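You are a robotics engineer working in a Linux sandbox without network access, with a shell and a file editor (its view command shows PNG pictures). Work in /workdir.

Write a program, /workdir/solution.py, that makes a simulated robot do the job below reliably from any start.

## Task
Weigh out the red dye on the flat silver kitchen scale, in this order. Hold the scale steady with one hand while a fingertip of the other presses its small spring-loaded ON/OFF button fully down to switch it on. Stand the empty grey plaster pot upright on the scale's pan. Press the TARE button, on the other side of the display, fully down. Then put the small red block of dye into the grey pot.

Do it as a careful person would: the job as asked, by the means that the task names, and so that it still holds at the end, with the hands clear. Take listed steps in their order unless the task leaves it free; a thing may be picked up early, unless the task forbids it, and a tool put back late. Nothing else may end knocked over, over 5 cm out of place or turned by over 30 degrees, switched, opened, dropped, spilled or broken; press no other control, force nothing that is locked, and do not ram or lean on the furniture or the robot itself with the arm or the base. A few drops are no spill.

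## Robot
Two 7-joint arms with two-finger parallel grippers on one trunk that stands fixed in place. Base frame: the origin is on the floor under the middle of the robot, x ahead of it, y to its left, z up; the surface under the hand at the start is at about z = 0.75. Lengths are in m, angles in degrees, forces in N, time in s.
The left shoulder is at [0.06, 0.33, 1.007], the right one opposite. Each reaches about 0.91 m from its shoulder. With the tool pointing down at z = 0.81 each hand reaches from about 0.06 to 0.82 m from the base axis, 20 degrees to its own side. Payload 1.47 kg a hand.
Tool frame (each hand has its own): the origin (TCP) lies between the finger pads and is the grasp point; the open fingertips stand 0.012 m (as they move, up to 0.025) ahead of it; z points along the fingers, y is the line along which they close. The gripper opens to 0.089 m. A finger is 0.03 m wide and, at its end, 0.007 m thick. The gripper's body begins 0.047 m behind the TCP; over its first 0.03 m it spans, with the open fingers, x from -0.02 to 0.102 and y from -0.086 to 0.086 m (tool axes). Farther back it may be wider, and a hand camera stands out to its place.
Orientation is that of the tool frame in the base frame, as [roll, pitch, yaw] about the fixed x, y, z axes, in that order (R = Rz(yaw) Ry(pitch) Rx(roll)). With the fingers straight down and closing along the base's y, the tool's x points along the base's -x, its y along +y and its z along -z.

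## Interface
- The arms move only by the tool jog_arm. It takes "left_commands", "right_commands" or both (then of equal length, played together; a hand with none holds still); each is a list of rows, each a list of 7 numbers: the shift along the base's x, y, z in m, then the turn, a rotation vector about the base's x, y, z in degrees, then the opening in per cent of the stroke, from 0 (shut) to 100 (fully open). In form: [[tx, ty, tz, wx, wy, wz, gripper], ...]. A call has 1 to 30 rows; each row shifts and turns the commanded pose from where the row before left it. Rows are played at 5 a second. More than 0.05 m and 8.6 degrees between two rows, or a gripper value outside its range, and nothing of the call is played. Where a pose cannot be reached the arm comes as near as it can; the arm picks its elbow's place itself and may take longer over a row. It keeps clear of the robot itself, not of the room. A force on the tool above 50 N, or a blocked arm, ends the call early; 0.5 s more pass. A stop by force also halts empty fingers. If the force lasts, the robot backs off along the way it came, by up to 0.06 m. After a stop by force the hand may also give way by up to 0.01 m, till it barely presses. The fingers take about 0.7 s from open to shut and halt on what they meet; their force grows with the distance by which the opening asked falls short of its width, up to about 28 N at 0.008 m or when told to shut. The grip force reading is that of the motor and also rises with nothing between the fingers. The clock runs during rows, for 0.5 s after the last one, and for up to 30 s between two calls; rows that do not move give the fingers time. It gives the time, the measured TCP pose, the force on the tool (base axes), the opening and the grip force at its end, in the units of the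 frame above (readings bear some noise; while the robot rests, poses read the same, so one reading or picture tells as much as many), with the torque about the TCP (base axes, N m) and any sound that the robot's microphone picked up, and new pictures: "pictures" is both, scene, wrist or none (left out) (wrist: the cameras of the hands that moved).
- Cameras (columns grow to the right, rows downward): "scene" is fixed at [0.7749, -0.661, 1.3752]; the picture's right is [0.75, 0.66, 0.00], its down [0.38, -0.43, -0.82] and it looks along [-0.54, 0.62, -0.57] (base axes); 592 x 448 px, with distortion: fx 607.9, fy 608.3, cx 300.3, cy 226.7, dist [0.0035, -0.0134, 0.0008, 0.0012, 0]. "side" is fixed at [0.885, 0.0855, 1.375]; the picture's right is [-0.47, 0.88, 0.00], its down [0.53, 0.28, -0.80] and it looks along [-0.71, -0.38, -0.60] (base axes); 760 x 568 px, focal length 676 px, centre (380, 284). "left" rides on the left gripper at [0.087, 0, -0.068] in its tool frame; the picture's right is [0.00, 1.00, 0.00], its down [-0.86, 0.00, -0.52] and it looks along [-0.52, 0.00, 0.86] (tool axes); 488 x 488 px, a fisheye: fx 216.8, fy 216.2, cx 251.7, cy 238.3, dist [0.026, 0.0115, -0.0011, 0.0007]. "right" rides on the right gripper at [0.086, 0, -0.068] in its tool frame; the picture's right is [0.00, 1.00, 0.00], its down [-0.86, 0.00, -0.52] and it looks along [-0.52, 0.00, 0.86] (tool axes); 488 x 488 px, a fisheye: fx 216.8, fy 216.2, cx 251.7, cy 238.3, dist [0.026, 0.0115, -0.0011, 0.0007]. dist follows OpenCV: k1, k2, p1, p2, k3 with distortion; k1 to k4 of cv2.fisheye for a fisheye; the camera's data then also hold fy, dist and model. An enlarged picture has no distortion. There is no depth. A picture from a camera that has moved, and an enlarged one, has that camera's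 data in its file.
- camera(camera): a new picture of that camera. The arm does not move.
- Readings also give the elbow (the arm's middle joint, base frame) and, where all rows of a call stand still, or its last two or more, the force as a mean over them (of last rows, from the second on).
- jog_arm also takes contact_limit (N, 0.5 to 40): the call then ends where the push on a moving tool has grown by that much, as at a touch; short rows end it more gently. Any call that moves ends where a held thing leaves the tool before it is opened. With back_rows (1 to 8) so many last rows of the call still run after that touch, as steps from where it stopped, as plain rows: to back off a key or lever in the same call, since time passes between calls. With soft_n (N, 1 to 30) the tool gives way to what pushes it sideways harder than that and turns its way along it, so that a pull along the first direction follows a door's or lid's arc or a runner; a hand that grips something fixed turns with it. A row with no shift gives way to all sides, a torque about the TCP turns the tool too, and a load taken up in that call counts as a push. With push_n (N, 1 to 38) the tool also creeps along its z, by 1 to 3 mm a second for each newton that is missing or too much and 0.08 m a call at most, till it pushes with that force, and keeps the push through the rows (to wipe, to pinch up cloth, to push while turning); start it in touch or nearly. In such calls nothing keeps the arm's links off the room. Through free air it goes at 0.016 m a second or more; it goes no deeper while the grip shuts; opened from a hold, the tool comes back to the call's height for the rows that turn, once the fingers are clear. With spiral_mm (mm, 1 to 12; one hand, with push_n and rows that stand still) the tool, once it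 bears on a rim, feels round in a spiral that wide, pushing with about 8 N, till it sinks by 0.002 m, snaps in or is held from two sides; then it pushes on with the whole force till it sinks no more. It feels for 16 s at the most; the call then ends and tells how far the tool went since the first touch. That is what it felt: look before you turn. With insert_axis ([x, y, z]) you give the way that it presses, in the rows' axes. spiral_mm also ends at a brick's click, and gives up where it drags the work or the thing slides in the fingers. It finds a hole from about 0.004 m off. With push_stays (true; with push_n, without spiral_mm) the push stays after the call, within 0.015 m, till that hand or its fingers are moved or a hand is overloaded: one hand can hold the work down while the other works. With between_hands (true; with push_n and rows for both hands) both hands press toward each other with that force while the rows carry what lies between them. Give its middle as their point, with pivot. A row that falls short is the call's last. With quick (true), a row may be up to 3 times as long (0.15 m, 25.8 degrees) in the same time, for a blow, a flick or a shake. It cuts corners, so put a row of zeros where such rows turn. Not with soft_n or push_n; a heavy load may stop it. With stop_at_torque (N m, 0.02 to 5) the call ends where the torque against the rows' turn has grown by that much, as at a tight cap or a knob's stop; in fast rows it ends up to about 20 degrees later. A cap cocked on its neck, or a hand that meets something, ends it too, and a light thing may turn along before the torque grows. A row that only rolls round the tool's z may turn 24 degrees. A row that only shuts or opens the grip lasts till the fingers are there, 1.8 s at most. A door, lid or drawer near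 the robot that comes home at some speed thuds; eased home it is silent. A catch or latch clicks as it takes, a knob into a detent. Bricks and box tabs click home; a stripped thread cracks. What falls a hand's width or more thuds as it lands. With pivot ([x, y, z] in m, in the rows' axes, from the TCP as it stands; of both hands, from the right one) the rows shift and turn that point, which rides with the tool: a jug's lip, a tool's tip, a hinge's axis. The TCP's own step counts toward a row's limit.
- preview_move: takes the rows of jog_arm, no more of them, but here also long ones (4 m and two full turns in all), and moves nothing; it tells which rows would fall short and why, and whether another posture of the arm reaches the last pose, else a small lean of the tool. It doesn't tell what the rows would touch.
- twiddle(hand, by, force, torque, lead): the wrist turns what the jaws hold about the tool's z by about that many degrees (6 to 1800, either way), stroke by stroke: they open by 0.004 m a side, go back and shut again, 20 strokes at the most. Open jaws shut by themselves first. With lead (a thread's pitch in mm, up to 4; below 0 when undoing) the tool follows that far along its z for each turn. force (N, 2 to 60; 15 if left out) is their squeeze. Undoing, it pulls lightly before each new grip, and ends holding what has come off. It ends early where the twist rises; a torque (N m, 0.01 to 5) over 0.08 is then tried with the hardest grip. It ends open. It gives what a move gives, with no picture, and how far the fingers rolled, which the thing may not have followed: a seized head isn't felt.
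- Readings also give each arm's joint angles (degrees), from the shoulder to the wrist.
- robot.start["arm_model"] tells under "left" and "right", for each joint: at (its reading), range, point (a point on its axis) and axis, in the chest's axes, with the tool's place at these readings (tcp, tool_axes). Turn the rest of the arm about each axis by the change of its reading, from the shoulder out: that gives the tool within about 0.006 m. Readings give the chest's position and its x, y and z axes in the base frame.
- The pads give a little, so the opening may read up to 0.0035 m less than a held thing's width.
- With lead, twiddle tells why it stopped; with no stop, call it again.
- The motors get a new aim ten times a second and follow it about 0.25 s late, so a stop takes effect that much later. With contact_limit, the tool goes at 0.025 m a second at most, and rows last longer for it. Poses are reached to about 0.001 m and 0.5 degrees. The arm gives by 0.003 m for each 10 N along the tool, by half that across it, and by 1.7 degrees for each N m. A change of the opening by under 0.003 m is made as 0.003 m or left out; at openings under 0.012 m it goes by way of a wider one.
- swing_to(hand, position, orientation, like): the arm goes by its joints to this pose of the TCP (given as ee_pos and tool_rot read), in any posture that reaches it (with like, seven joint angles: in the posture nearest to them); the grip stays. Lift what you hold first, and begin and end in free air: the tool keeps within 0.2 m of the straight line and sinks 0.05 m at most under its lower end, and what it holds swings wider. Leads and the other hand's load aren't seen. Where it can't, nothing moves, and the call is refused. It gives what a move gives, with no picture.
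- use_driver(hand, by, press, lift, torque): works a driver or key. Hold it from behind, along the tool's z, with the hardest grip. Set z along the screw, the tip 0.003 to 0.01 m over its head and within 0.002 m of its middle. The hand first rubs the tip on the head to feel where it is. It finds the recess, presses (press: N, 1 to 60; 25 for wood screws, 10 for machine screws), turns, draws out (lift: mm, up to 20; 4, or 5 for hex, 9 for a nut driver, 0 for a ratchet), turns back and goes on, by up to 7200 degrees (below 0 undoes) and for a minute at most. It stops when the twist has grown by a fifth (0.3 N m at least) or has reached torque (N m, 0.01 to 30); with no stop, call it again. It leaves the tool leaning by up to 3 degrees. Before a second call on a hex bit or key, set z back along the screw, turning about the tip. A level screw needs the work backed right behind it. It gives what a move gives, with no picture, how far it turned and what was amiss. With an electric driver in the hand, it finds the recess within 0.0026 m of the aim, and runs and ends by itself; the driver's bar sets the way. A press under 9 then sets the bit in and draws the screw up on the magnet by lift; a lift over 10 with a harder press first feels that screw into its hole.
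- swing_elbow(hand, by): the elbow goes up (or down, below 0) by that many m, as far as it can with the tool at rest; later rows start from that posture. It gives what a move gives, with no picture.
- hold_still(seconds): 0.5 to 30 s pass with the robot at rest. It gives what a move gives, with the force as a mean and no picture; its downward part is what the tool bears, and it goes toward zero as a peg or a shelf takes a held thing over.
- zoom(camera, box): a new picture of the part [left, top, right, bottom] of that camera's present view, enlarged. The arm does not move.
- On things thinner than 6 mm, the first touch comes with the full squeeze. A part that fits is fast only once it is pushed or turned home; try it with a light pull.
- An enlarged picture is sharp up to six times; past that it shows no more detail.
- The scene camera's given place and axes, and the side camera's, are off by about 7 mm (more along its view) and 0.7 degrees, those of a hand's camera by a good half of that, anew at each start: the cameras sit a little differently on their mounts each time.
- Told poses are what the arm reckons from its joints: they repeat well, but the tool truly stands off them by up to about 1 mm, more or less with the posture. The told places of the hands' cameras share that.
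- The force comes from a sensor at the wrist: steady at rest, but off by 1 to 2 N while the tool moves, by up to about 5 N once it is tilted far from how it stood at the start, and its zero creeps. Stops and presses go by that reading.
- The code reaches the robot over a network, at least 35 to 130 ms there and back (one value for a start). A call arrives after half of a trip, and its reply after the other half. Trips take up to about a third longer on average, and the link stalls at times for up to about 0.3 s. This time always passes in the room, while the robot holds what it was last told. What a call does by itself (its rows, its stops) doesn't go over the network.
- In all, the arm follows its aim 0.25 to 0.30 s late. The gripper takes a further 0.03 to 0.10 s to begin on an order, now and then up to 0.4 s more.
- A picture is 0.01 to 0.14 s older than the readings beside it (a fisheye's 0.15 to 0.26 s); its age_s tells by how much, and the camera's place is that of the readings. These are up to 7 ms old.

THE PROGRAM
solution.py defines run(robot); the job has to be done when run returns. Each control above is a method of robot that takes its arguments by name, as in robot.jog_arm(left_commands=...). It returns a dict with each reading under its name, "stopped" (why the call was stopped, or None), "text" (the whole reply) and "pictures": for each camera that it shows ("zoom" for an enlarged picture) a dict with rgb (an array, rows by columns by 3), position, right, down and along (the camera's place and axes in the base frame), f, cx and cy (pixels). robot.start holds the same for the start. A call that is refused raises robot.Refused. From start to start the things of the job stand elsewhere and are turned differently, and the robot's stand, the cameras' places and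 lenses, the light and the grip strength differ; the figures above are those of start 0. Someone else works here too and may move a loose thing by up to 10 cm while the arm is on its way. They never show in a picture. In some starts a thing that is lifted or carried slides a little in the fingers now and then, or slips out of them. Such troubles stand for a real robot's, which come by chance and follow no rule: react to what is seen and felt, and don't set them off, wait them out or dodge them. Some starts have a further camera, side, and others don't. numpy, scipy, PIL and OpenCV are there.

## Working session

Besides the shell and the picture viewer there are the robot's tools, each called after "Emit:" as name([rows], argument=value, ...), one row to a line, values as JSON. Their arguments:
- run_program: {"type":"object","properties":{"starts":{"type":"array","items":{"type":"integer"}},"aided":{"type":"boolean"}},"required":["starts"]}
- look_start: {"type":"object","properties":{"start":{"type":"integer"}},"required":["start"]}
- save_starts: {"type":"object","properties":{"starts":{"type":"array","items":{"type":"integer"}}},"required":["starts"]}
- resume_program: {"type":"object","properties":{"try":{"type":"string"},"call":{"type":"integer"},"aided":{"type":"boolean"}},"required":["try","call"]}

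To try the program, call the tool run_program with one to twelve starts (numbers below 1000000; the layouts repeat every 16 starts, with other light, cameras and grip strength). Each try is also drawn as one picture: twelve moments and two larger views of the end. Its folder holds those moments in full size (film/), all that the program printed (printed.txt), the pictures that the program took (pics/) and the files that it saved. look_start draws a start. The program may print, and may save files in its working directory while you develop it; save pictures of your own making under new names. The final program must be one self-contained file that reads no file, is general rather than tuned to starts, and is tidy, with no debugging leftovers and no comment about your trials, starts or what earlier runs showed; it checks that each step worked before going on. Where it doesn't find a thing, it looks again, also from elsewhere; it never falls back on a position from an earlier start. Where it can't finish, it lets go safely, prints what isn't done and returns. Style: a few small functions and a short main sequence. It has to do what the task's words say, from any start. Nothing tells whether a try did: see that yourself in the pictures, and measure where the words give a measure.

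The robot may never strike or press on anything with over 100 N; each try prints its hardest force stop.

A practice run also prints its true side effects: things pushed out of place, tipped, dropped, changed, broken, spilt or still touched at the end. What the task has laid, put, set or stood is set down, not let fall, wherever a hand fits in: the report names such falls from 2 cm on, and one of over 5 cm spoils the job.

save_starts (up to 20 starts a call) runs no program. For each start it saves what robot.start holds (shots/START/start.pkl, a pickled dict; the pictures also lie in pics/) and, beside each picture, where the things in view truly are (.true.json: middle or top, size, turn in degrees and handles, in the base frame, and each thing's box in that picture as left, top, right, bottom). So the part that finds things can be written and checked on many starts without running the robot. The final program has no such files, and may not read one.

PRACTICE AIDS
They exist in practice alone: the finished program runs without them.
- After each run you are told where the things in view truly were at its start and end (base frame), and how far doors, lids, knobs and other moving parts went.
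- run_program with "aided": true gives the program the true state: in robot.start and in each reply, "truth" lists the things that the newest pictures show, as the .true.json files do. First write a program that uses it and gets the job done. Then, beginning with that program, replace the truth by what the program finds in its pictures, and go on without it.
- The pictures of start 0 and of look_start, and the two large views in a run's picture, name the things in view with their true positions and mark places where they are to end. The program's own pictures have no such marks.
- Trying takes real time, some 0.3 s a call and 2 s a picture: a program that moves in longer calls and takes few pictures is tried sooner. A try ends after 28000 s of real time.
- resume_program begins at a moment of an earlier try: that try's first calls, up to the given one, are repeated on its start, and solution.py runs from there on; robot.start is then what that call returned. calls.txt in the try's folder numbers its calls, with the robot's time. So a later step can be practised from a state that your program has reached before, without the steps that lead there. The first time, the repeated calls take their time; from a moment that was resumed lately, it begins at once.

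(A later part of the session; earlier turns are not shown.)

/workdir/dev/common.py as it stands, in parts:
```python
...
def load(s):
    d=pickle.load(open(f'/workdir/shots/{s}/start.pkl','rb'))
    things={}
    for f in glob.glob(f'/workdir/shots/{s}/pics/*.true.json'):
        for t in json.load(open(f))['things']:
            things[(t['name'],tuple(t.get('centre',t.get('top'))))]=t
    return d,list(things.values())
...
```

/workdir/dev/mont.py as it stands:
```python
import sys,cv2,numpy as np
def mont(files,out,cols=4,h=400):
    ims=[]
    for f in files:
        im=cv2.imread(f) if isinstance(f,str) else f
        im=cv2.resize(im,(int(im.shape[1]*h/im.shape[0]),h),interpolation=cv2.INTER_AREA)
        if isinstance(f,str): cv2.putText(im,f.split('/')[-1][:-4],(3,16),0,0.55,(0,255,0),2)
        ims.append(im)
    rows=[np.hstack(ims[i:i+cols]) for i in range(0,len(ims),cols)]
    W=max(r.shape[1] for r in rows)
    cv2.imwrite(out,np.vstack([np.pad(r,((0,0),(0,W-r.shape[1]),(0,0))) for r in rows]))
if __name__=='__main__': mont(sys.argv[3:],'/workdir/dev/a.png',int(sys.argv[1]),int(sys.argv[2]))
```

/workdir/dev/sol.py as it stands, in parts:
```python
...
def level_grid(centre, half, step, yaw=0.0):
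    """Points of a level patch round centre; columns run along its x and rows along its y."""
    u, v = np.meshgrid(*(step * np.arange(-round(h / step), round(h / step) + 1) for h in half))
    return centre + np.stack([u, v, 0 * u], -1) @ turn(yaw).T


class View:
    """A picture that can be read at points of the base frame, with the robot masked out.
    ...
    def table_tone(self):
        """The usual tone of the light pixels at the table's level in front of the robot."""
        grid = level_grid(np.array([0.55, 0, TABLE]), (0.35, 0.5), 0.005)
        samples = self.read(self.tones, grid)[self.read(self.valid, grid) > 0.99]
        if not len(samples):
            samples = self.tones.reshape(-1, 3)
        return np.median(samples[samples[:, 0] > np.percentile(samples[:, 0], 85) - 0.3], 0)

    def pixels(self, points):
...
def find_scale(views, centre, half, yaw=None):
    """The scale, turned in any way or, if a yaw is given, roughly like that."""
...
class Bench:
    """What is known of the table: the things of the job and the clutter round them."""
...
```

Emit:
run_program(starts=[1600,2417,3234,4051,4868,5685,6502,7319,8136,8953,9770,10591])

```text
start 1600: the program ran to its end; ended at 166 s after 87 calls; force stops 0; side effects: none; picture: runs/016_start1600/film.png
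truly, at the start (base frame, m): kitchen scale middle [0.424, -0.103, 0.759], turned -178.0 degrees; scale power button middle [0.471, -0.027, 0.769], slid to -0.0 (shut 0.0, open 0.001); candle pot middle [0.262, -0.328, 0.777], turned 54.0 degrees; scale pan top [0.424, -0.115, 0.768], turned -178.0 degrees; tare button middle [0.373, -0.03, 0.769], slid to -0.0 (shut 0.0, open 0.001); block of candle dye middle [0.28, -0.082, 0.758], turned -111.0 degrees; cork middle [0.451, 0.214, 0.966], turned -35.0 degrees; cork middle [0.389, 0.219, 0.965], turned -36.0 degrees; confetti paper cup middle [0.468, -0.448, 0.784], turned -39.0 degrees; oil bottle middle [0.451, 0.214, 0.857], turned -35.0 degrees; cork middle [0.384, 0.297, 0.963], turned -1.0 degrees; note spike middle [0.509, 0.102, 0.865], turned -28.0 degrees; oil bottle middle [0.389, 0.219, 0.856], turned -36.0 degrees; cork middle [0.47, 0.334, 0.968], turned -15.0 degrees; red-taped note spike middle [0.573, -0.254, 0.866], turned -37.0 degrees; note spike middle [0.661, 0.021, 0.865], turned -34.0 degrees
truly, at the end (base frame, m): kitchen scale middle [0.424, -0.103, 0.759], turned -178.0 degrees; scale power button middle [0.471, -0.027, 0.769], slid to -0.0 (shut 0.0, open 0.001); candle pot middle [0.425, -0.111, 0.795], turned 56.0 degrees; scale pan top [0.424, -0.115, 0.768], turned -178.0 degrees; tare button middle [0.373, -0.03, 0.769], slid to -0.0 (shut 0.0, open 0.001); block of candle dye middle [0.424, -0.107, 0.784], turned -110.0 degrees; cork middle [0.383, 0.374, 0.964], turned -16.0 degrees; cork middle [0.47, 0.334, 0.968], turned -15.0 degrees; cork middle [0.384, 0.297, 0.963], turned -1.0 degrees; cork middle [0.389, 0.219, 0.965], turned -36.0 degrees; cork middle [0.451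, 0.214, 0.966], turned -35.0 degrees; oil bottle middle [0.39, 0.512, 0.855], turned -52.0 degrees; oil bottle middle [0.383, 0.374, 0.856], turned -16.0 degrees; oil bottle middle [0.47, 0.334, 0.858], turned -15.0 degrees; oil bottle middle [0.384, 0.297, 0.855], turned -1.0 degrees; confetti paper cup middle [0.468, -0.448, 0.784], turned -39.0 degrees
truly, parts that move: scale power button slides from 0 (shut) to 1 (open) mm: -0 at the start, -0 to 1 on the way, -0 at the end; tare button slides from 0 (shut) to 1 (open) mm: -0 at the start, -0 to 1 on the way, -0 at the end

start 2417: the program ran to its end; ended at 171 s after 85 calls; force stops 0; side effects: none; picture: runs/016_start2417/film.png
truly, at the start (base frame, m): kitchen scale middle [0.313, 0.077, 0.759], turned -76.0 degrees; scale power button middle [0.229, 0.106, 0.769], slid to -0.0 (shut 0.0, open 0.001); candle pot middle [0.32, -0.247, 0.777], turned -32.0 degrees; scale pan top [0.325, 0.08, 0.768], turned -76.0 degrees; tare button middle [0.253, 0.011, 0.769], slid to -0.0 (shut 0.0, open 0.001); block of candle dye middle [0.346, -0.085, 0.758], turned -50.0 degrees; cork middle [0.389, 0.319, 0.965], turned -36.0 degrees; cork middle [0.451, 0.314, 0.966], turned -35.0 degrees; cork middle [0.384, 0.397, 0.963], turned -1.0 degrees; oil bottle middle [0.389, 0.319, 0.856], turned -36.0 degrees; oil bottle middle [0.451, 0.314, 0.857], turned -35.0 degrees; confetti paper cup middle [0.468, -0.348, 0.784], turned -39.0 degrees; note spike middle [0.509, 0.202, 0.865], turned -28.0 degrees; cork middle [0.47, 0.434, 0.968], turned -15.0 degrees; leaflet middle [0.351, -0.437, 0.75], its own corners [[0.272, -0.539, 0.75], [0.42, -0.546, 0.75], [0.43, -0.336, 0.75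], [0.282, -0.329, 0.751]], 100% lying open; oil bottle middle [0.384, 0.397, 0.855], turned -1.0 degrees
truly, at the end (base frame, m): kitchen scale middle [0.313, 0.077, 0.759], turned -76.0 degrees; scale power button middle [0.229, 0.106, 0.769], slid to -0.0 (shut 0.0, open 0.001); candle pot middle [0.323, 0.08, 0.795], turned -29.0 degrees; scale pan top [0.325, 0.08, 0.768], turned -76.0 degrees; tare button middle [0.253, 0.011, 0.769], slid to -0.0 (shut 0.0, open 0.001); block of candle dye middle [0.32, 0.08, 0.784], turned -50.0 degrees; cork middle [0.47, 0.434, 0.968], turned -15.0 degrees; cork middle [0.383, 0.474, 0.964], turned -16.0 degrees; cork middle [0.384, 0.397, 0.963], turned -1.0 degrees; cork middle [0.389, 0.319, 0.965], turned -36.0 degrees; cork middle [0.451, 0.314, 0.966], turned -35.0 degrees; cork middle [0.39, 0.612, 0.963], turned -52.0 degrees; oil bottle middle [0.47, 0.434, 0.858], turned -15.0 degrees; oil bottle middle [0.383, 0.474, 0.856], turned -16.0 degrees; oil bottle middle [0.384, 0.397, 0.855], turned -1.0 degrees; oil bottle middle [0.389, 0.319, 0.856], turned -36.0 degrees
truly, parts that move: scale power button slides from 0 (shut) to 1 (open) mm: -0 at the start, -0 to 1 on the way, -0 at the end; tare button slides from 0 (shut) to 1 (open) mm: -0 at the start, -0 to 1 on the way, -0 at the end; pliers handle turns from 0 (shut) to 7 (open) degrees: -0 at the start, -0 to -0 on the way, -0 at the end

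start 3234: the program ran to its end; ended at 223 s after 91 calls; force stops 0; side effects: none; picture: runs/016_start3234/film.png
truly, at the start (base frame, m): kitchen scale middle [0.594, 0.186, 0.759], turned -77.0 degrees; scale power button middle [0.51, 0.217, 0.769], slid to -0.0 (shut 0.0, open 0.001); candle pot middle [0.645, -0.102, 0.777], turned 150.0 degrees; scale pan top [0.606, 0.189, 0.768], turned -77.0 degrees; tare button middle [0.532, 0.122, 0.769], slid to -0.0 (shut 0.0, open 0.001); block of candle dye middle [0.537, -0.244, 0.758], turned 166.0 degrees; cork middle [0.689, 0.369, 0.965], turned -36.0 degrees
truly, at the end (base frame, m): kitchen scale middle [0.594, 0.186, 0.759], turned -77.0 degrees; scale power button middle [0.51, 0.217, 0.769], slid to -0.0 (shut 0.0, open 0.001); candle pot middle [0.605, 0.187, 0.795], turned 122.0 degrees; scale pan top [0.606, 0.189, 0.768], turned -77.0 degrees; tare button middle [0.532, 0.122, 0.769], slid to -0.0 (shut 0.0, open 0.001); block of candle dye middle [0.603, 0.186, 0.784], turned 166.0 degrees; cork middle [0.684, 0.447, 0.963], turned -1.0 degrees; cork middle [0.683, 0.524, 0.964], turned -16.0 degrees; cork middle [0.689, 0.369, 0.965], turned -36.0 degrees; cork middle [0.75, 0.364, 0.966], turned -35.0 degrees; cork middle [0.689, 0.662, 0.963], turned -52.0 degrees; cork middle [0.77, 0.484, 0.968], turned -15.0 degrees; oil bottle middle [0.684, 0.447, 0.855], turned -1.0 degrees; oil bottle middle [0.683, 0.524, 0.856], turned -16.0 degrees; oil bottle middle [0.689, 0.369, 0.856], turned -36.0 degrees; leaflet middle [0.651, -0.387, 0.75], its own corners [[0.572, -0.489, 0.75], [0.72, -0.496, 0.75], [0.73, -0.286, 0.75], [0.582, -0.279, 0.751]], 100% lying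 open
truly, parts that move: scale power button slides from 0 (shut) to 1 (open) mm: -0 at the start, -0 to 1 on the way, -0 at the end; tare button slides from 0 (shut) to 1 (open) mm: -0 at the start, -0 to 1 on the way, -0 at the end; pliers handle turns from 0 (shut) to 7 (open) degrees: -0 at the start, -0 to -0 on the way, -0 at the end

start 4051: the program ran to its end; ended at 183 s after 95 calls; force stops 0; side effects: none; picture: runs/016_start4051/film.png
truly, at the start (base frame, m): kitchen scale middle [0.327, 0.091, 0.759], turned 173.0 degrees; scale power button middle [0.384, 0.159, 0.769], slid to -0.0 (shut 0.0, open 0.001); candle pot middle [0.453, -0.12, 0.777], turned -93.0 degrees; scale pan top [0.326, 0.079, 0.768], turned 173.0 degrees; tare button middle [0.287, 0.171, 0.769], slid to -0.0 (shut 0.0, open 0.001); block of candle dye middle [0.213, -0.093, 0.758], turned 103.0 degrees; cork middle [0.389, 0.269, 0.965], turned -36.0 degrees; cork middle [0.451, 0.264, 0.966], turned -35.0 degrees; cork middle [0.384, 0.347, 0.963], turned -1.0 degrees; cork middle [0.47, 0.384, 0.968], turned -15.0 degrees; cork middle [0.383, 0.424, 0.964], turned -16.0 degrees; red-taped note spike middle [0.573, -0.204, 0.866], turned -37.0 degrees; oil bottle middle [0.389, 0.269, 0.856], turned -36.0 degrees; oil bottle middle [0.451, 0.264, 0.857], turned -35.0 degrees; folded note middle [0.641, -0.092, 0.757], turned -29.0 degrees; oil bottle middle [0.384, 0.347, 0.855], turned -1.0 degrees
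truly, at the end (base frame, m): kitchen scale middle [0.327, 0.091, 0.759], turned 173.0 degrees; scale power button middle [0.384, 0.159, 0.769], slid to -0.0 (shut 0.0, open 0.001); candle pot middle [0.328, 0.082, 0.795], turned -62.0 degrees; scale pan top [0.326, 0.079, 0.768], turned 173.0 degrees; tare button middle [0.287, 0.171, 0.769], slid to -0.0 (shut 0.0, open 0.001); block of candle dye middle [0.329, 0.083, 0.784], turned 102.0 degrees; cork middle [0.384, 0.347, 0.963], turned -1.0 degrees; cork middle [0.389, 0.269, 0.965], turned -36.0 degrees; cork middle [0.451, 0.264, 0.966], turned -35.0 degrees; oil bottle middle [0.383, 0.424, 0.856], turned -16.0 degrees; oil bottle middle [0.47, 0.384, 0.858], turned -15.0 degrees; oil bottle middle [0.384, 0.347, 0.855], turned -1.0 degrees; oil bottle middle [0.39, 0.562, 0.855], turned -52.0 degrees; oil bottle middle [0.389, 0.269, 0.856], turned -36.0 degrees; oil bottle middle [0.451, 0.264, 0.857], turned -35.0 degrees; confetti paper cup middle [0.468, -0.398, 0.784], turned -39.0 degrees
truly, parts that move: scale power button slides from 0 (shut) to 1 (open) mm: -0 at the start, -0 to 1 on the way, -0 at the end; tare button slides from 0 (shut) to 1 (open) mm: -0 at the start, -0 to 1 on the way, -0 at the end; pliers handle turns from 0 (shut) to 7 (open) degrees: -0 at the start, -0 to -0 on the way, -0 at the end

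start 4868: the program ran to its end; ended at 195 s after 98 calls; force stops 0; side effects: none; picture: runs/016_start4868/film.png
truly, at the start (base frame, m): kitchen scale middle [0.302, 0.085, 0.759], turned 55.0 degrees; scale power button middle [0.335, 0.002, 0.769], slid to -0.0 (shut 0.0, open 0.001); candle pot middle [0.25, -0.159, 0.777], turned -117.0 degrees; scale pan top [0.292, 0.092, 0.768], turned 55.0 degrees; tare button middle [0.391, 0.083, 0.769], slid to -0.0 (shut 0.0, open 0.001); block of candle dye middle [0.32, -0.316, 0.758], turned -91.0 degrees; cork middle [0.389, 0.269, 0.965], turned -36.0 degrees; cork middle [0.45, 0.264, 0.966], turned -35.0 degrees; cork middle [0.384, 0.347, 0.963], turned -1.0 degrees; oil bottle middle [0.389, 0.269, 0.856], turned -36.0 degrees; oil bottle middle [0.45, 0.264, 0.857], turned -35.0 degrees; cork middle [0.47, 0.384, 0.968], turned -15.0 degrees; note spike middle [0.509, 0.152, 0.865], turned -28.0 degrees; cork middle [0.383, 0.424, 0.964], turned -16.0 degrees; oil bottle middle [0.384, 0.347, 0.855], turned -1.0 degrees; red-taped note spike middle [0.573, -0.204, 0.866], turned -37.0 degrees
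truly, at the end (base frame, m): kitchen scale middle [0.302, 0.085, 0.759], turned 55.0 degrees; scale power button middle [0.336, 0.002, 0.769], slid to -0.0 (shut 0.0, open 0.001); candle pot middle [0.293, 0.092, 0.795], turned -113.0 degrees; scale pan top [0.292, 0.092, 0.768], turned 55.0 degrees; tare button middle [0.391, 0.083, 0.769], slid to -0.0 (shut 0.0, open 0.001); block of candle dye middle [0.297, 0.094, 0.784], turned -65.0 degrees; cork middle [0.383, 0.424, 0.964], turned -16.0 degrees; cork middle [0.47, 0.384, 0.968], turned -15.0 degrees; cork middle [0.384, 0.347, 0.963], turned -1.0 degrees; cork middle [0.389, 0.562, 0.963], turned -52.0 degrees; cork middle [0.389, 0.269, 0.965], turned -36.0 degrees; cork middle [0.45, 0.264, 0.966], turned -35.0 degrees; oil bottle middle [0.383, 0.424, 0.856], turned -16.0 degrees; oil bottle middle [0.47, 0.384, 0.858], turned -15.0 degrees; oil bottle middle [0.384, 0.347, 0.855], turned -1.0 degrees; oil bottle middle [0.389, 0.562, 0.855], turned -52.0 degrees
truly, parts that move: scale power button slides from 0 (shut) to 1 (open) mm: -0 at the start, -0 to 1 on the way, -0 at the end; tare button slides from 0 (shut) to 1 (open) mm: -0 at the start, -0 to 1 on the way, -0 at the end; pliers handle turns from 0 (shut) to 7 (open) degrees: -0 at the start, -0 to -0 on the way, -0 at the end

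start 5685: the program ran to its end; ended at 182 s after 89 calls; force stops 0; side effects: none; picture: runs/016_start5685/film.png
truly, at the start (base frame, m): kitchen scale middle [0.387, 0.063, 0.759], turned -172.0 degrees; scale power button middle [0.426, 0.144, 0.769], slid to -0.0 (shut 0.0, open 0.001); candle pot middle [0.334, -0.262, 0.777], turned -66.0 degrees; scale pan top [0.389, 0.051, 0.768], turned -172.0 degrees; tare button middle [0.329, 0.131, 0.769], slid to -0.0 (shut 0.0, open 0.001); block of candle dye middle [0.282, -0.095, 0.758], turned 61.0 degrees; cork middle [0.451, 0.264, 0.966], turned -35.0 degrees; cork middle [0.389, 0.269, 0.965], turned -36.0 degrees; cork middle [0.384, 0.347, 0.963], turned -1.0 degrees; oil bottle middle [0.451, 0.264, 0.857], turned -35.0 degrees; cork middle [0.47, 0.384, 0.968], turned -15.0 degrees; oil bottle middle [0.389, 0.269, 0.856], turned -36.0 degrees; note spike middle [0.509, 0.152, 0.865], turned -28.0 degrees; cork middle [0.383, 0.424, 0.964], turned -16.0 degrees; oil bottle middle [0.384, 0.347, 0.855], turned -1.0 degrees; confetti paper cup middle [0.468, -0.398, 0.784], turned -39.0 degrees
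truly, at the end (base frame, m): kitchen scale middle [0.387, 0.063, 0.759], turned -172.0 degrees; scale power button middle [0.426, 0.144, 0.769], slid to -0.0 (shut 0.0, open 0.001); candle pot middle [0.387, 0.054, 0.795], turned -63.0 degrees; scale pan top [0.389, 0.051, 0.768], turned -172.0 degrees; tare button middle [0.329, 0.131, 0.769], slid to -0.0 (shut 0.0, open 0.001); block of candle dye middle [0.386, 0.058, 0.784], turned 63.0 degrees; cork middle [0.383, 0.424, 0.964], turned -16.0 degrees; cork middle [0.47, 0.384, 0.968], turned -15.0 degrees; cork middle [0.384, 0.347, 0.963], turned -1.0 degrees; cork middle [0.39, 0.562, 0.963], turned -52.0 degrees; cork middle [0.389, 0.269, 0.965], turned -36.0 degrees; cork middle [0.451, 0.264, 0.966], turned -35.0 degrees; oil bottle middle [0.383, 0.424, 0.856], turned -16.0 degrees; oil bottle middle [0.47, 0.384, 0.858], turned -15.0 degrees; oil bottle middle [0.384, 0.347, 0.855], turned -1.0 degrees; oil bottle middle [0.39, 0.562, 0.855], turned -52.0 degrees
truly, parts that move: scale power button slides from 0 (shut) to 1 (open) mm: -0 at the start, -0 to 1 on the way, -0 at the end; tare button slides from 0 (shut) to 1 (open) mm: -0 at the start, -0 to 1 on the way, -0 at the end; pliers handle turns from 0 (shut) to 7 (open) degrees: -0 at the start, -0 to -0 on the way, -0 at the end

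start 6502: the program ran to its end; ended at 167 s after 87 calls; force stops 0; side effects: none; picture: runs/016_start6502/film.png
truly, at the start (base frame, m): kitchen scale middle [0.445, -0.012, 0.759], turned 99.0 degrees; scale power button middle [0.526, -0.049, 0.769], slid to -0.0 (shut 0.0, open 0.001); candle pot middle [0.256, -0.286, 0.777], turned 148.0 degrees; scale pan top [0.433, -0.014, 0.768], turned 99.0 degrees; tare button middle [0.511, 0.048, 0.769], slid to -0.0 (shut 0.0, open 0.001); block of candle dye middle [0.308, -0.148, 0.758], turned 79.0 degrees; cork middle [0.389, 0.269, 0.965], turned -36.0 degrees; cork middle [0.451, 0.264, 0.966], turned -35.0 degrees; confetti paper cup middle [0.468, -0.398, 0.784], turned -39.0 degrees; leaflet middle [0.351, -0.487, 0.75], its own corners [[0.272, -0.589, 0.75], [0.42, -0.596, 0.75], [0.43, -0.386, 0.75], [0.282, -0.379, 0.751]], 100% lying open; oil bottle middle [0.389, 0.269, 0.856], turned -36.0 degrees; cork middle [0.384, 0.347, 0.963], turned -1.0 degrees; oil bottle middle [0.451, 0.264, 0.857], turned -35.0 degrees; note spike middle [0.509, 0.152, 0.865], turned -28.0 degrees; paper mat middle [0.616, -0.579, 0.75], its own corners [[0.42, -0.708, 0.75], [0.799, -0.725, 0.75], [0.812, -0.451, 0.75], [0.432, -0.433, 0.751]], 100% lying open; cork middle [0.47, 0.384, 0.968], turned -15.0 degrees
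truly, at the end (base frame, m): kitchen scale middle [0.445, -0.012, 0.759], turned 99.0 degrees; scale power button middle [0.526, -0.049, 0.769], slid to -0.0 (shut 0.0, open 0.001); candle pot middle [0.434, -0.013, 0.795], turned 147.0 degrees; scale pan top [0.433, -0.014, 0.768], turned 99.0 degrees; tare button middle [0.511, 0.048, 0.769], slid to -0.0 (shut 0.0, open 0.001); block of candle dye middle [0.436, -0.01, 0.784], turned 79.0 degrees; cork middle [0.383, 0.424, 0.964], turned -16.0 degrees; cork middle [0.47, 0.384, 0.968], turned -15.0 degrees; cork middle [0.384, 0.347, 0.963], turned -1.0 degrees; cork middle [0.389, 0.269, 0.965], turned -36.0 degrees; cork middle [0.451, 0.264, 0.966], turned -35.0 degrees; oil bottle middle [0.383, 0.424, 0.856], turned -16.0 degrees; oil bottle middle [0.47, 0.384, 0.858], turned -15.0 degrees; oil bottle middle [0.384, 0.347, 0.855], turned -1.0 degrees; oil bottle middle [0.39, 0.562, 0.855], turned -52.0 degrees; oil bottle middle [0.389, 0.269, 0.856], turned -36.0 degrees
truly, parts that move: scale power button slides from 0 (shut) to 1 (open) mm: -0 at the start, -0 to 1 on the way, -0 at the end; tare button slides from 0 (shut) to 1 (open) mm: -0 at the start, -0 to 1 on the way, -0 at the end; pliers handle turns from 0 (shut) to 7 (open) degrees: -0 at the start, -0 to -0 on the way, -0 at the end

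start 7319: the program ran to its end; ended at 172 s after 87 calls; force stops 0; side effects: none; picture: runs/016_start7319/film.png
truly, at the start (base frame, m): kitchen scale middle [0.349, 0.049, 0.759], turned -3.0 degrees; scale power button middle [0.297, -0.023, 0.769], slid to -0.0 (shut 0.0, open 0.001); candle pot middle [0.28, -0.309, 0.777], turned 148.0 degrees; scale pan top [0.35, 0.061, 0.768], turned -3.0 degrees; tare button middle [0.395, -0.028, 0.769], slid to -0.0 (shut 0.0, open 0.001); block of candle dye middle [0.389, -0.189, 0.758], turned -11.0 degrees; cork middle [0.389, 0.269, 0.965], turned -36.0 degrees; cork middle [0.45, 0.264, 0.966], turned -35.0 degrees; confetti paper cup middle [0.468, -0.398, 0.784], turned -39.0 degrees; leaflet middle [0.351, -0.487, 0.75], its own corners [[0.272, -0.589, 0.75], [0.42, -0.596, 0.75], [0.43, -0.386, 0.75], [0.282, -0.379, 0.751]], 100% lying open; cork middle [0.384, 0.347, 0.963], turned -1.0 degrees; oil bottle middle [0.389, 0.269, 0.856], turned -36.0 degrees; oil bottle middle [0.45, 0.264, 0.857], turned -35.0 degrees; note spike middle [0.509, 0.152, 0.865], turned -28.0 degrees; cork middle [0.47, 0.384, 0.968], turned -15.0 degrees; red-taped note spike middle [0.573, -0.204, 0.866], turned -37.0 degrees
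truly, at the end (base frame, m): kitchen scale middle [0.349, 0.049, 0.759], turned -2.0 degrees; scale power button middle [0.297, -0.023, 0.769], slid to -0.0 (shut 0.0, open 0.001); candle pot middle [0.349, 0.061, 0.795], turned 151.0 degrees; scale pan top [0.35, 0.061, 0.768], turned -2.0 degrees; tare button middle [0.395, -0.028, 0.769], slid to -0.0 (shut 0.0, open 0.001); block of candle dye middle [0.348, 0.059, 0.784], turned -11.0 degrees; cork middle [0.383, 0.424, 0.964], turned -16.0 degrees; cork middle [0.47, 0.384, 0.968], turned -15.0 degrees; cork middle [0.384, 0.347, 0.963], turned -1.0 degrees; cork middle [0.389, 0.562, 0.963], turned -52.0 degrees; cork middle [0.389, 0.269, 0.965], turned -36.0 degrees; cork middle [0.45, 0.264, 0.966], turned -35.0 degrees; oil bottle middle [0.383, 0.424, 0.856], turned -16.0 degrees; oil bottle middle [0.47, 0.384, 0.858], turned -15.0 degrees; oil bottle middle [0.384, 0.347, 0.855], turned -1.0 degrees; oil bottle middle [0.389, 0.562, 0.855], turned -52.0 degrees
truly, parts that move: scale power button slides from 0 (shut) to 1 (open) mm: -0 at the start, -0 to 1 on the way, -0 at the end; tare button slides from 0 (shut) to 1 (open) mm: -0 at the start, -0 to 1 on the way, -0 at the end; pliers handle turns from 0 (shut) to 7 (open) degrees: -0 at the start, -0 to -0 on the way, -0 at the end

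start 8136: the program ran to its end; ended at 170 s after 88 calls; force stops 0; side effects: none; picture: runs/016_start8136/film.png
truly, at the start (base frame, m): kitchen scale middle [0.281, -0.018, 0.759], turned 101.0 degrees; scale power button middle [0.363, -0.052, 0.769], slid to -0.0 (shut 0.0, open 0.001); candle pot middle [0.275, -0.3, 0.777], turned -121.0 degrees; scale pan top [0.269, -0.02, 0.768], turned 101.0 degrees; tare button middle [0.345, 0.044, 0.769], slid to -0.0 (shut 0.0, open 0.001); block of candle dye middle [0.237, -0.171, 0.758], turned -19.0 degrees; cork middle [0.451, 0.214, 0.966], turned -35.0 degrees; cork middle [0.389, 0.219, 0.965], turned -36.0 degrees; confetti paper cup middle [0.468, -0.448, 0.784], turned -39.0 degrees; note spike middle [0.509, 0.102, 0.865], turned -28.0 degrees; oil bottle middle [0.451, 0.214, 0.857], turned -35.0 degrees; oil bottle middle [0.389, 0.219, 0.856], turned -36.0 degrees; note spike middle [0.661, 0.021, 0.865], turned -34.0 degrees; cork middle [0.384, 0.297, 0.963], turned -1.0 degrees; leaflet middle [0.351, -0.537, 0.75], its own corners [[0.272, -0.639, 0.75], [0.42, -0.646, 0.75], [0.43, -0.436, 0.75], [0.282, -0.429, 0.751]], 100% lying open; note spike middle [0.642, 0.109, 0.865], turned -32.0 degrees
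truly, at the end (base frame, m): kitchen scale middle [0.281, -0.018, 0.759], turned 101.0 degrees; scale power button middle [0.363, -0.052, 0.769], slid to -0.0 (shut 0.0, open 0.001); candle pot middle [0.271, -0.018, 0.795], turned -118.0 degrees; scale pan top [0.269, -0.02, 0.768], turned 101.0 degrees; tare button middle [0.345, 0.044, 0.769], slid to -0.0 (shut 0.0, open 0.001); block of candle dye middle [0.273, -0.019, 0.784], turned -19.0 degrees; cork middle [0.383, 0.374, 0.964], turned -16.0 degrees; cork middle [0.384, 0.297, 0.963], turned -1.0 degrees; cork middle [0.389, 0.219, 0.965], turned -36.0 degrees; cork middle [0.451, 0.214, 0.966], turned -35.0 degrees; oil bottle middle [0.39, 0.512, 0.855], turned -52.0 degrees; oil bottle middle [0.383, 0.374, 0.856], turned -16.0 degrees; oil bottle middle [0.47, 0.334, 0.858], turned -15.0 degrees; oil bottle middle [0.384, 0.297, 0.855], turned -1.0 degrees; confetti paper cup middle [0.468, -0.448, 0.784], turned -39.0 degrees; oil bottle middle [0.389, 0.219, 0.856], turned -36.0 degrees
truly, parts that move: scale power button slides from 0 (shut) to 1 (open) mm: -0 at the start, -0 to 1 on the way, -0 at the end; tare button slides from 0 (shut) to 1 (open) mm: -0 at the start, -0 to 1 on the way, -0 at the end; pliers handle turns from 0 (shut) to 7 (open) degrees: -0 at the start, -0 to -0 on the way, -0 at the end

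start 8953: the program ran to its end; ended at 191 s after 95 calls; force stops 0; side effects: none; picture: runs/016_start8953/film.png
truly, at the start (base frame, m): kitchen scale middle [0.387, 0.063, 0.759], turned -172.0 degrees; scale power button middle [0.426, 0.144, 0.769], slid to -0.0 (shut 0.0, open 0.001); candle pot middle [0.303, -0.303, 0.777], turned 13.0 degrees; scale pan top [0.389, 0.051, 0.768], turned -172.0 degrees; tare button middle [0.329, 0.131, 0.769], slid to -0.0 (shut 0.0, open 0.001); block of candle dye middle [0.423, -0.11, 0.758], turned 89.0 degrees; cork middle [0.389, 0.269, 0.965], turned -36.0 degrees; cork middle [0.451, 0.264, 0.966], turned -35.0 degrees; cork middle [0.384, 0.347, 0.963], turned -1.0 degrees; cork middle [0.47, 0.384, 0.968], turned -15.0 degrees; oil bottle middle [0.389, 0.269, 0.856], turned -36.0 degrees; confetti paper cup middle [0.468, -0.398, 0.784], turned -39.0 degrees; oil bottle middle [0.451, 0.264, 0.857], turned -35.0 degrees; cork middle [0.383, 0.424, 0.964], turned -16.0 degrees; red-taped note spike middle [0.573, -0.204, 0.866], turned -37.0 degrees; oil bottle middle [0.384, 0.347, 0.855], turned -1.0 degrees
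truly, at the end (base frame, m): kitchen scale middle [0.387, 0.063, 0.759], turned -172.0 degrees; scale power button middle [0.426, 0.144, 0.769], slid to -0.0 (shut 0.0, open 0.001); candle pot middle [0.386, 0.053, 0.795], turned 65.0 degrees; scale pan top [0.389, 0.051, 0.768], turned -172.0 degrees; tare button middle [0.329, 0.131, 0.769], slid to -0.0 (shut 0.0, open 0.001); block of candle dye middle [0.383, 0.057, 0.784], turned 89.0 degrees; cork middle [0.383, 0.424, 0.964], turned -16.0 degrees; cork middle [0.47, 0.384, 0.968], turned -15.0 degrees; cork middle [0.384, 0.347, 0.963], turned -1.0 degrees; cork middle [0.389, 0.269, 0.965], turned -36.0 degrees; cork middle [0.451, 0.264, 0.966], turned -35.0 degrees; oil bottle middle [0.383, 0.424, 0.856], turned -16.0 degrees; oil bottle middle [0.47, 0.384, 0.858], turned -15.0 degrees; oil bottle middle [0.384, 0.347, 0.855], turned -1.0 degrees; oil bottle middle [0.39, 0.562, 0.855], turned -52.0 degrees; oil bottle middle [0.389, 0.269, 0.856], turned -36.0 degrees
truly, parts that move: scale power button slides from 0 (shut) to 1 (open) mm: -0 at the start, -0 to 1 on the way, -0 at the end; tare button slides from 0 (shut) to 1 (open) mm: -0 at the start, -0 to 1 on the way, -0 at the end; pliers handle turns from 0 (shut) to 7 (open) degrees: -0 at the start, -0 to -0 on the way, -0 at the end

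start 9770: the program ran to its end; ended at 181 s after 87 calls; force stops 0; side effects: none; picture: runs/016_start9770/film.png
truly, at the start (base frame, m): kitchen scale middle [0.307, 0.158, 0.759], turned 81.0 degrees; scale power button middle [0.373, 0.098, 0.769], slid to -0.0 (shut 0.0, open 0.001); candle pot middle [0.24, -0.096, 0.777], turned -5.0 degrees; scale pan top [0.295, 0.16, 0.768], turned 81.0 degrees; tare button middle [0.388, 0.195, 0.769], slid to -0.0 (shut 0.0, open 0.001); block of candle dye middle [0.441, -0.041, 0.758], turned 123.0 degrees; cork middle [0.389, 0.319, 0.965], turned -36.0 degrees; cork middle [0.451, 0.314, 0.966], turned -35.0 degrees; cork middle [0.384, 0.397, 0.963], turned -1.0 degrees; cork middle [0.47, 0.434, 0.968], turned -15.0 degrees; cork middle [0.383, 0.474, 0.964], turned -16.0 degrees; oil bottle middle [0.389, 0.319, 0.856], turned -36.0 degrees; oil bottle middle [0.451, 0.314, 0.857], turned -35.0 degrees; oil bottle middle [0.384, 0.397, 0.855], turned -1.0 degrees; oil bottle middle [0.47, 0.434, 0.858], turned -15.0 degrees; oil bottle middle [0.383, 0.474, 0.856], turned -16.0 degrees
truly, at the end (base frame, m): kitchen scale middle [0.307, 0.158, 0.759], turned 81.0 degrees; scale power button middle [0.373, 0.098, 0.769], slid to -0.0 (shut 0.0, open 0.001); candle pot middle [0.297, 0.16, 0.795], turned -5.0 degrees; scale pan top [0.295, 0.16, 0.768], turned 81.0 degrees; tare button middle [0.388, 0.195, 0.769], slid to -0.0 (shut 0.0, open 0.001); block of candle dye middle [0.301, 0.164, 0.784], turned 122.0 degrees; cork middle [0.47, 0.434, 0.968], turned -15.0 degrees; cork middle [0.383, 0.474, 0.964], turned -16.0 degrees; cork middle [0.384, 0.397, 0.963], turned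 -1.0 degrees; cork middle [0.389, 0.319, 0.965], turned -36.0 degrees; cork middle [0.451, 0.314, 0.966], turned -35.0 degrees; cork middle [0.39, 0.612, 0.963], turned -52.0 degrees; oil bottle middle [0.47, 0.434, 0.858], turned -15.0 degrees; oil bottle middle [0.383, 0.474, 0.856], turned -16.0 degrees; oil bottle middle [0.384, 0.397, 0.855], turned -1.0 degrees; oil bottle middle [0.389, 0.319, 0.856], turned -36.0 degrees
truly, parts that move: scale power button slides from 0 (shut) to 1 (open) mm: -0 at the start, -0 to 1 on the way, -0 at the end; tare button slides from 0 (shut) to 1 (open) mm: -0 at the start, -0 to 1 on the way, -0 at the end; pliers handle turns from 0 (shut) to 7 (open) degrees: -0 at the start, -0 to -0 on the way, -0 at the end

start 10591: the program ran to its end; ended at 187 s after 90 calls; force stops 0; side effects: none; picture: runs/016_start10591/film.png
truly, at the start (base frame, m): kitchen scale middle [0.303, 0.154, 0.759], turned -76.0 degrees; scale power button middle [0.219, 0.183, 0.769], slid to -0.0 (shut 0.0, open 0.001); candle pot middle [0.396, -0.115, 0.777], turned 121.0 degrees; scale pan top [0.315, 0.157, 0.768], turned -76.0 degrees; tare button middle [0.243, 0.088, 0.769], slid to -0.0 (shut 0.0, open 0.001); block of candle dye middle [0.304, -0.237, 0.758], turned 59.0 degrees; cork middle [0.389, 0.319, 0.965], turned -36.0 degrees; cork middle [0.451, 0.314, 0.966], turned -35.0 degrees; cork middle [0.384, 0.397, 0.963], turned -1.0 degrees; oil bottle middle [0.389, 0.319, 0.856], turned -36.0 degrees; oil bottle middle [0.451, 0.314, 0.857], turned -35.0 degrees; cork middle [0.47, 0.434, 0.968], turned -15.0 degrees; cork middle [0.383, 0.474, 0.964], turned -16.0 degrees; oil bottle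 middle [0.384, 0.397, 0.855], turned -1.0 degrees; red-taped note spike middle [0.573, -0.154, 0.866], turned -37.0 degrees; note spike middle [0.509, 0.202, 0.865], turned -28.0 degrees
truly, at the end (base frame, m): kitchen scale middle [0.303, 0.154, 0.759], turned -76.0 degrees; scale power button middle [0.219, 0.183, 0.769], slid to -0.0 (shut 0.0, open 0.001); candle pot middle [0.311, 0.158, 0.795], turned 125.0 degrees; scale pan top [0.315, 0.157, 0.768], turned -76.0 degrees; tare button middle [0.243, 0.088, 0.769], slid to -0.0 (shut 0.0, open 0.001); block of candle dye middle [0.304, 0.153, 0.784], turned 59.0 degrees; cork middle [0.47, 0.434, 0.968], turned -15.0 degrees; cork middle [0.383, 0.474, 0.964], turned -16.0 degrees; cork middle [0.384, 0.397, 0.963], turned -1.0 degrees; cork middle [0.389, 0.319, 0.965], turned -36.0 degrees; cork middle [0.451, 0.314, 0.966], turned -35.0 degrees; oil bottle middle [0.47, 0.434, 0.858], turned -15.0 degrees; oil bottle middle [0.383, 0.474, 0.856], turned -16.0 degrees; oil bottle middle [0.384, 0.397, 0.855], turned -1.0 degrees; oil bottle middle [0.389, 0.319, 0.856], turned -36.0 degrees; oil bottle middle [0.451, 0.314, 0.857], turned -35.0 degrees
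truly, parts that move: scale power button slides from 0 (shut) to 1 (open) mm: -0 at the start, -0 to 1 on the way, -0 at the end; tare button slides from 0 (shut) to 1 (open) mm: -0 at the start, -0 to 1 on the way, -0 at the end; pliers handle turns from 0 (shut) to 7 (open) degrees: -0 at the start, -0 to -0 on the way, -0 at the end
```

```bash
cd /workdir/dev; cat ../runs/016*/printed.txt; ls ../runs/016_start3234/pics | tail -4; cat > t21.py <<'EOF'
from tviews import *
from mont import mont
import sys, json
ims=[]
for d in sorted(glob.glob('/workdir/runs/%s_*'%sys.argv[1]),key=lambda p:int(p.split('start')[-1])):
    f=sorted(glob.glob(d+'/pics/*.png'))[-1]; p=json.load(open(f[:-4]+'.json'))
    p={k:np.array(v) if isinstance(v,list) else v for k,v in p.items()}; p['rgb']=cv2.imread(f)[:,:,::-1].copy()
    V=View(p,[],0.0); V=View(p,[],V.table_tone())
    s=find_scale([V],Bench.MIDDLE,Bench.HALF)
    im=cv2.remap(p['rgb'],V.pixels(level_grid(s.top,(0.095,0.105),0.0006,s.yaw)).astype(np.float32),None,cv2.INTER_CUBIC)[::-1,:,::-1].copy()
    cv2.putText(im,d.split('start')[-1],(3,16),0,0.6,(0,255,0),2); ims.append(im)
mont(ims,'a.png',6,280)
EOF
python3 t21.py 016; awk '{if($2-p>5.5)print prev" -> "$0; p=$2; prev=$0}' ../runs/016_start3234/calls.txt
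```

```text
110_left.json
110_left.png
111_left.json
111_left.png
 -> 1 6.5 s swing_to
6 11.6 s camera -> 7 17.1 s swing_to
12 24.7 s swing_to -> 13 48.5 s jog_arm
18 58.7 s swing_to -> 19 71.2 s swing_to
38 108.0 s zoom -> 39 128.0 s swing_to
70 179.3 s zoom -> 71 187.2 s jog_arm
79 200.9 s jog_arm -> 80 206.5 s jog_arm
```

View /workdir/dev/a.png

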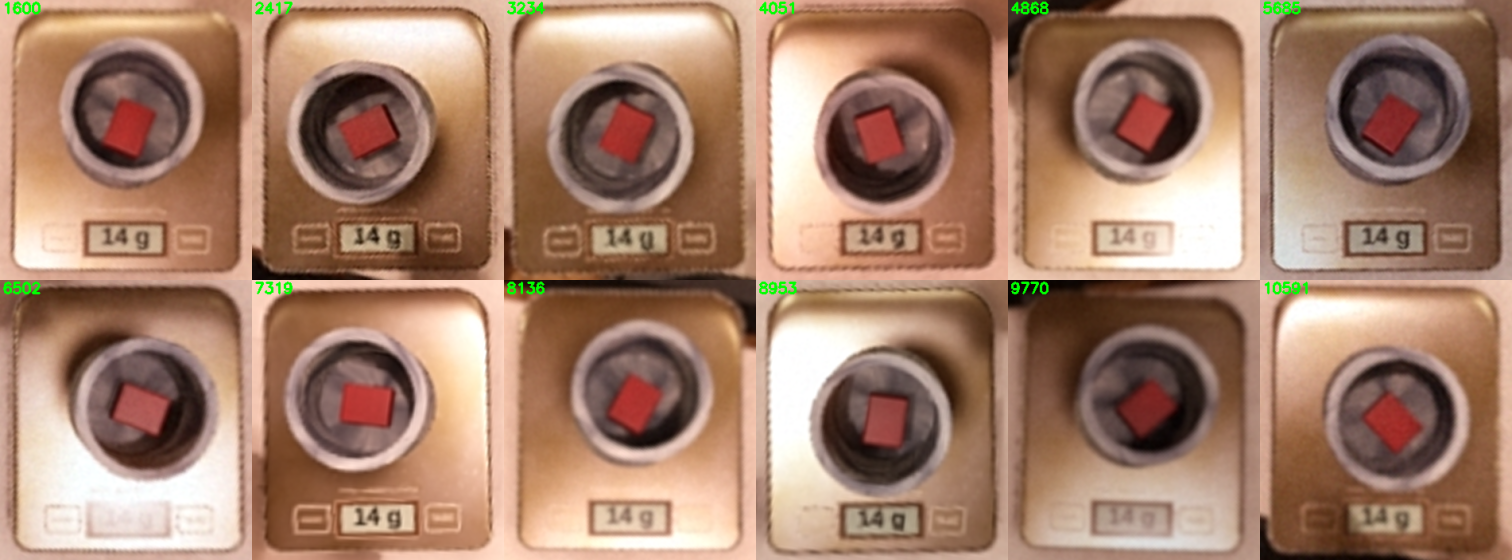

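```bash
cd /workdir/dev; python3 -c "
import cv2,numpy as np
im=cv2.imread('a.png')[500:545,80:180].astype(np.float32).mean(2)
im=im-cv2.GaussianBlur(im,(0,0),8); im=cv2.normalize(im,None,0,255,cv2.NORM_MINMAX)
cv2.imwrite('b.png',cv2.resize(im,None,fx=3,fy=3,interpolation=cv2.INTER_CUBIC))
print([s%16 for s in (11403,12220,13037,13854,14658,15474,16290,17107,17925,18745,19567,20369)])"
```

```text
[11, 12, 13, 14, 2, 2, 2, 3, 5, 9, 15, 1][ WARN:0@0.086] global loadsave.cpp:1063 imwrite_ Unsupported depth image for selected encoder is fallbacked to CV_8U.
```

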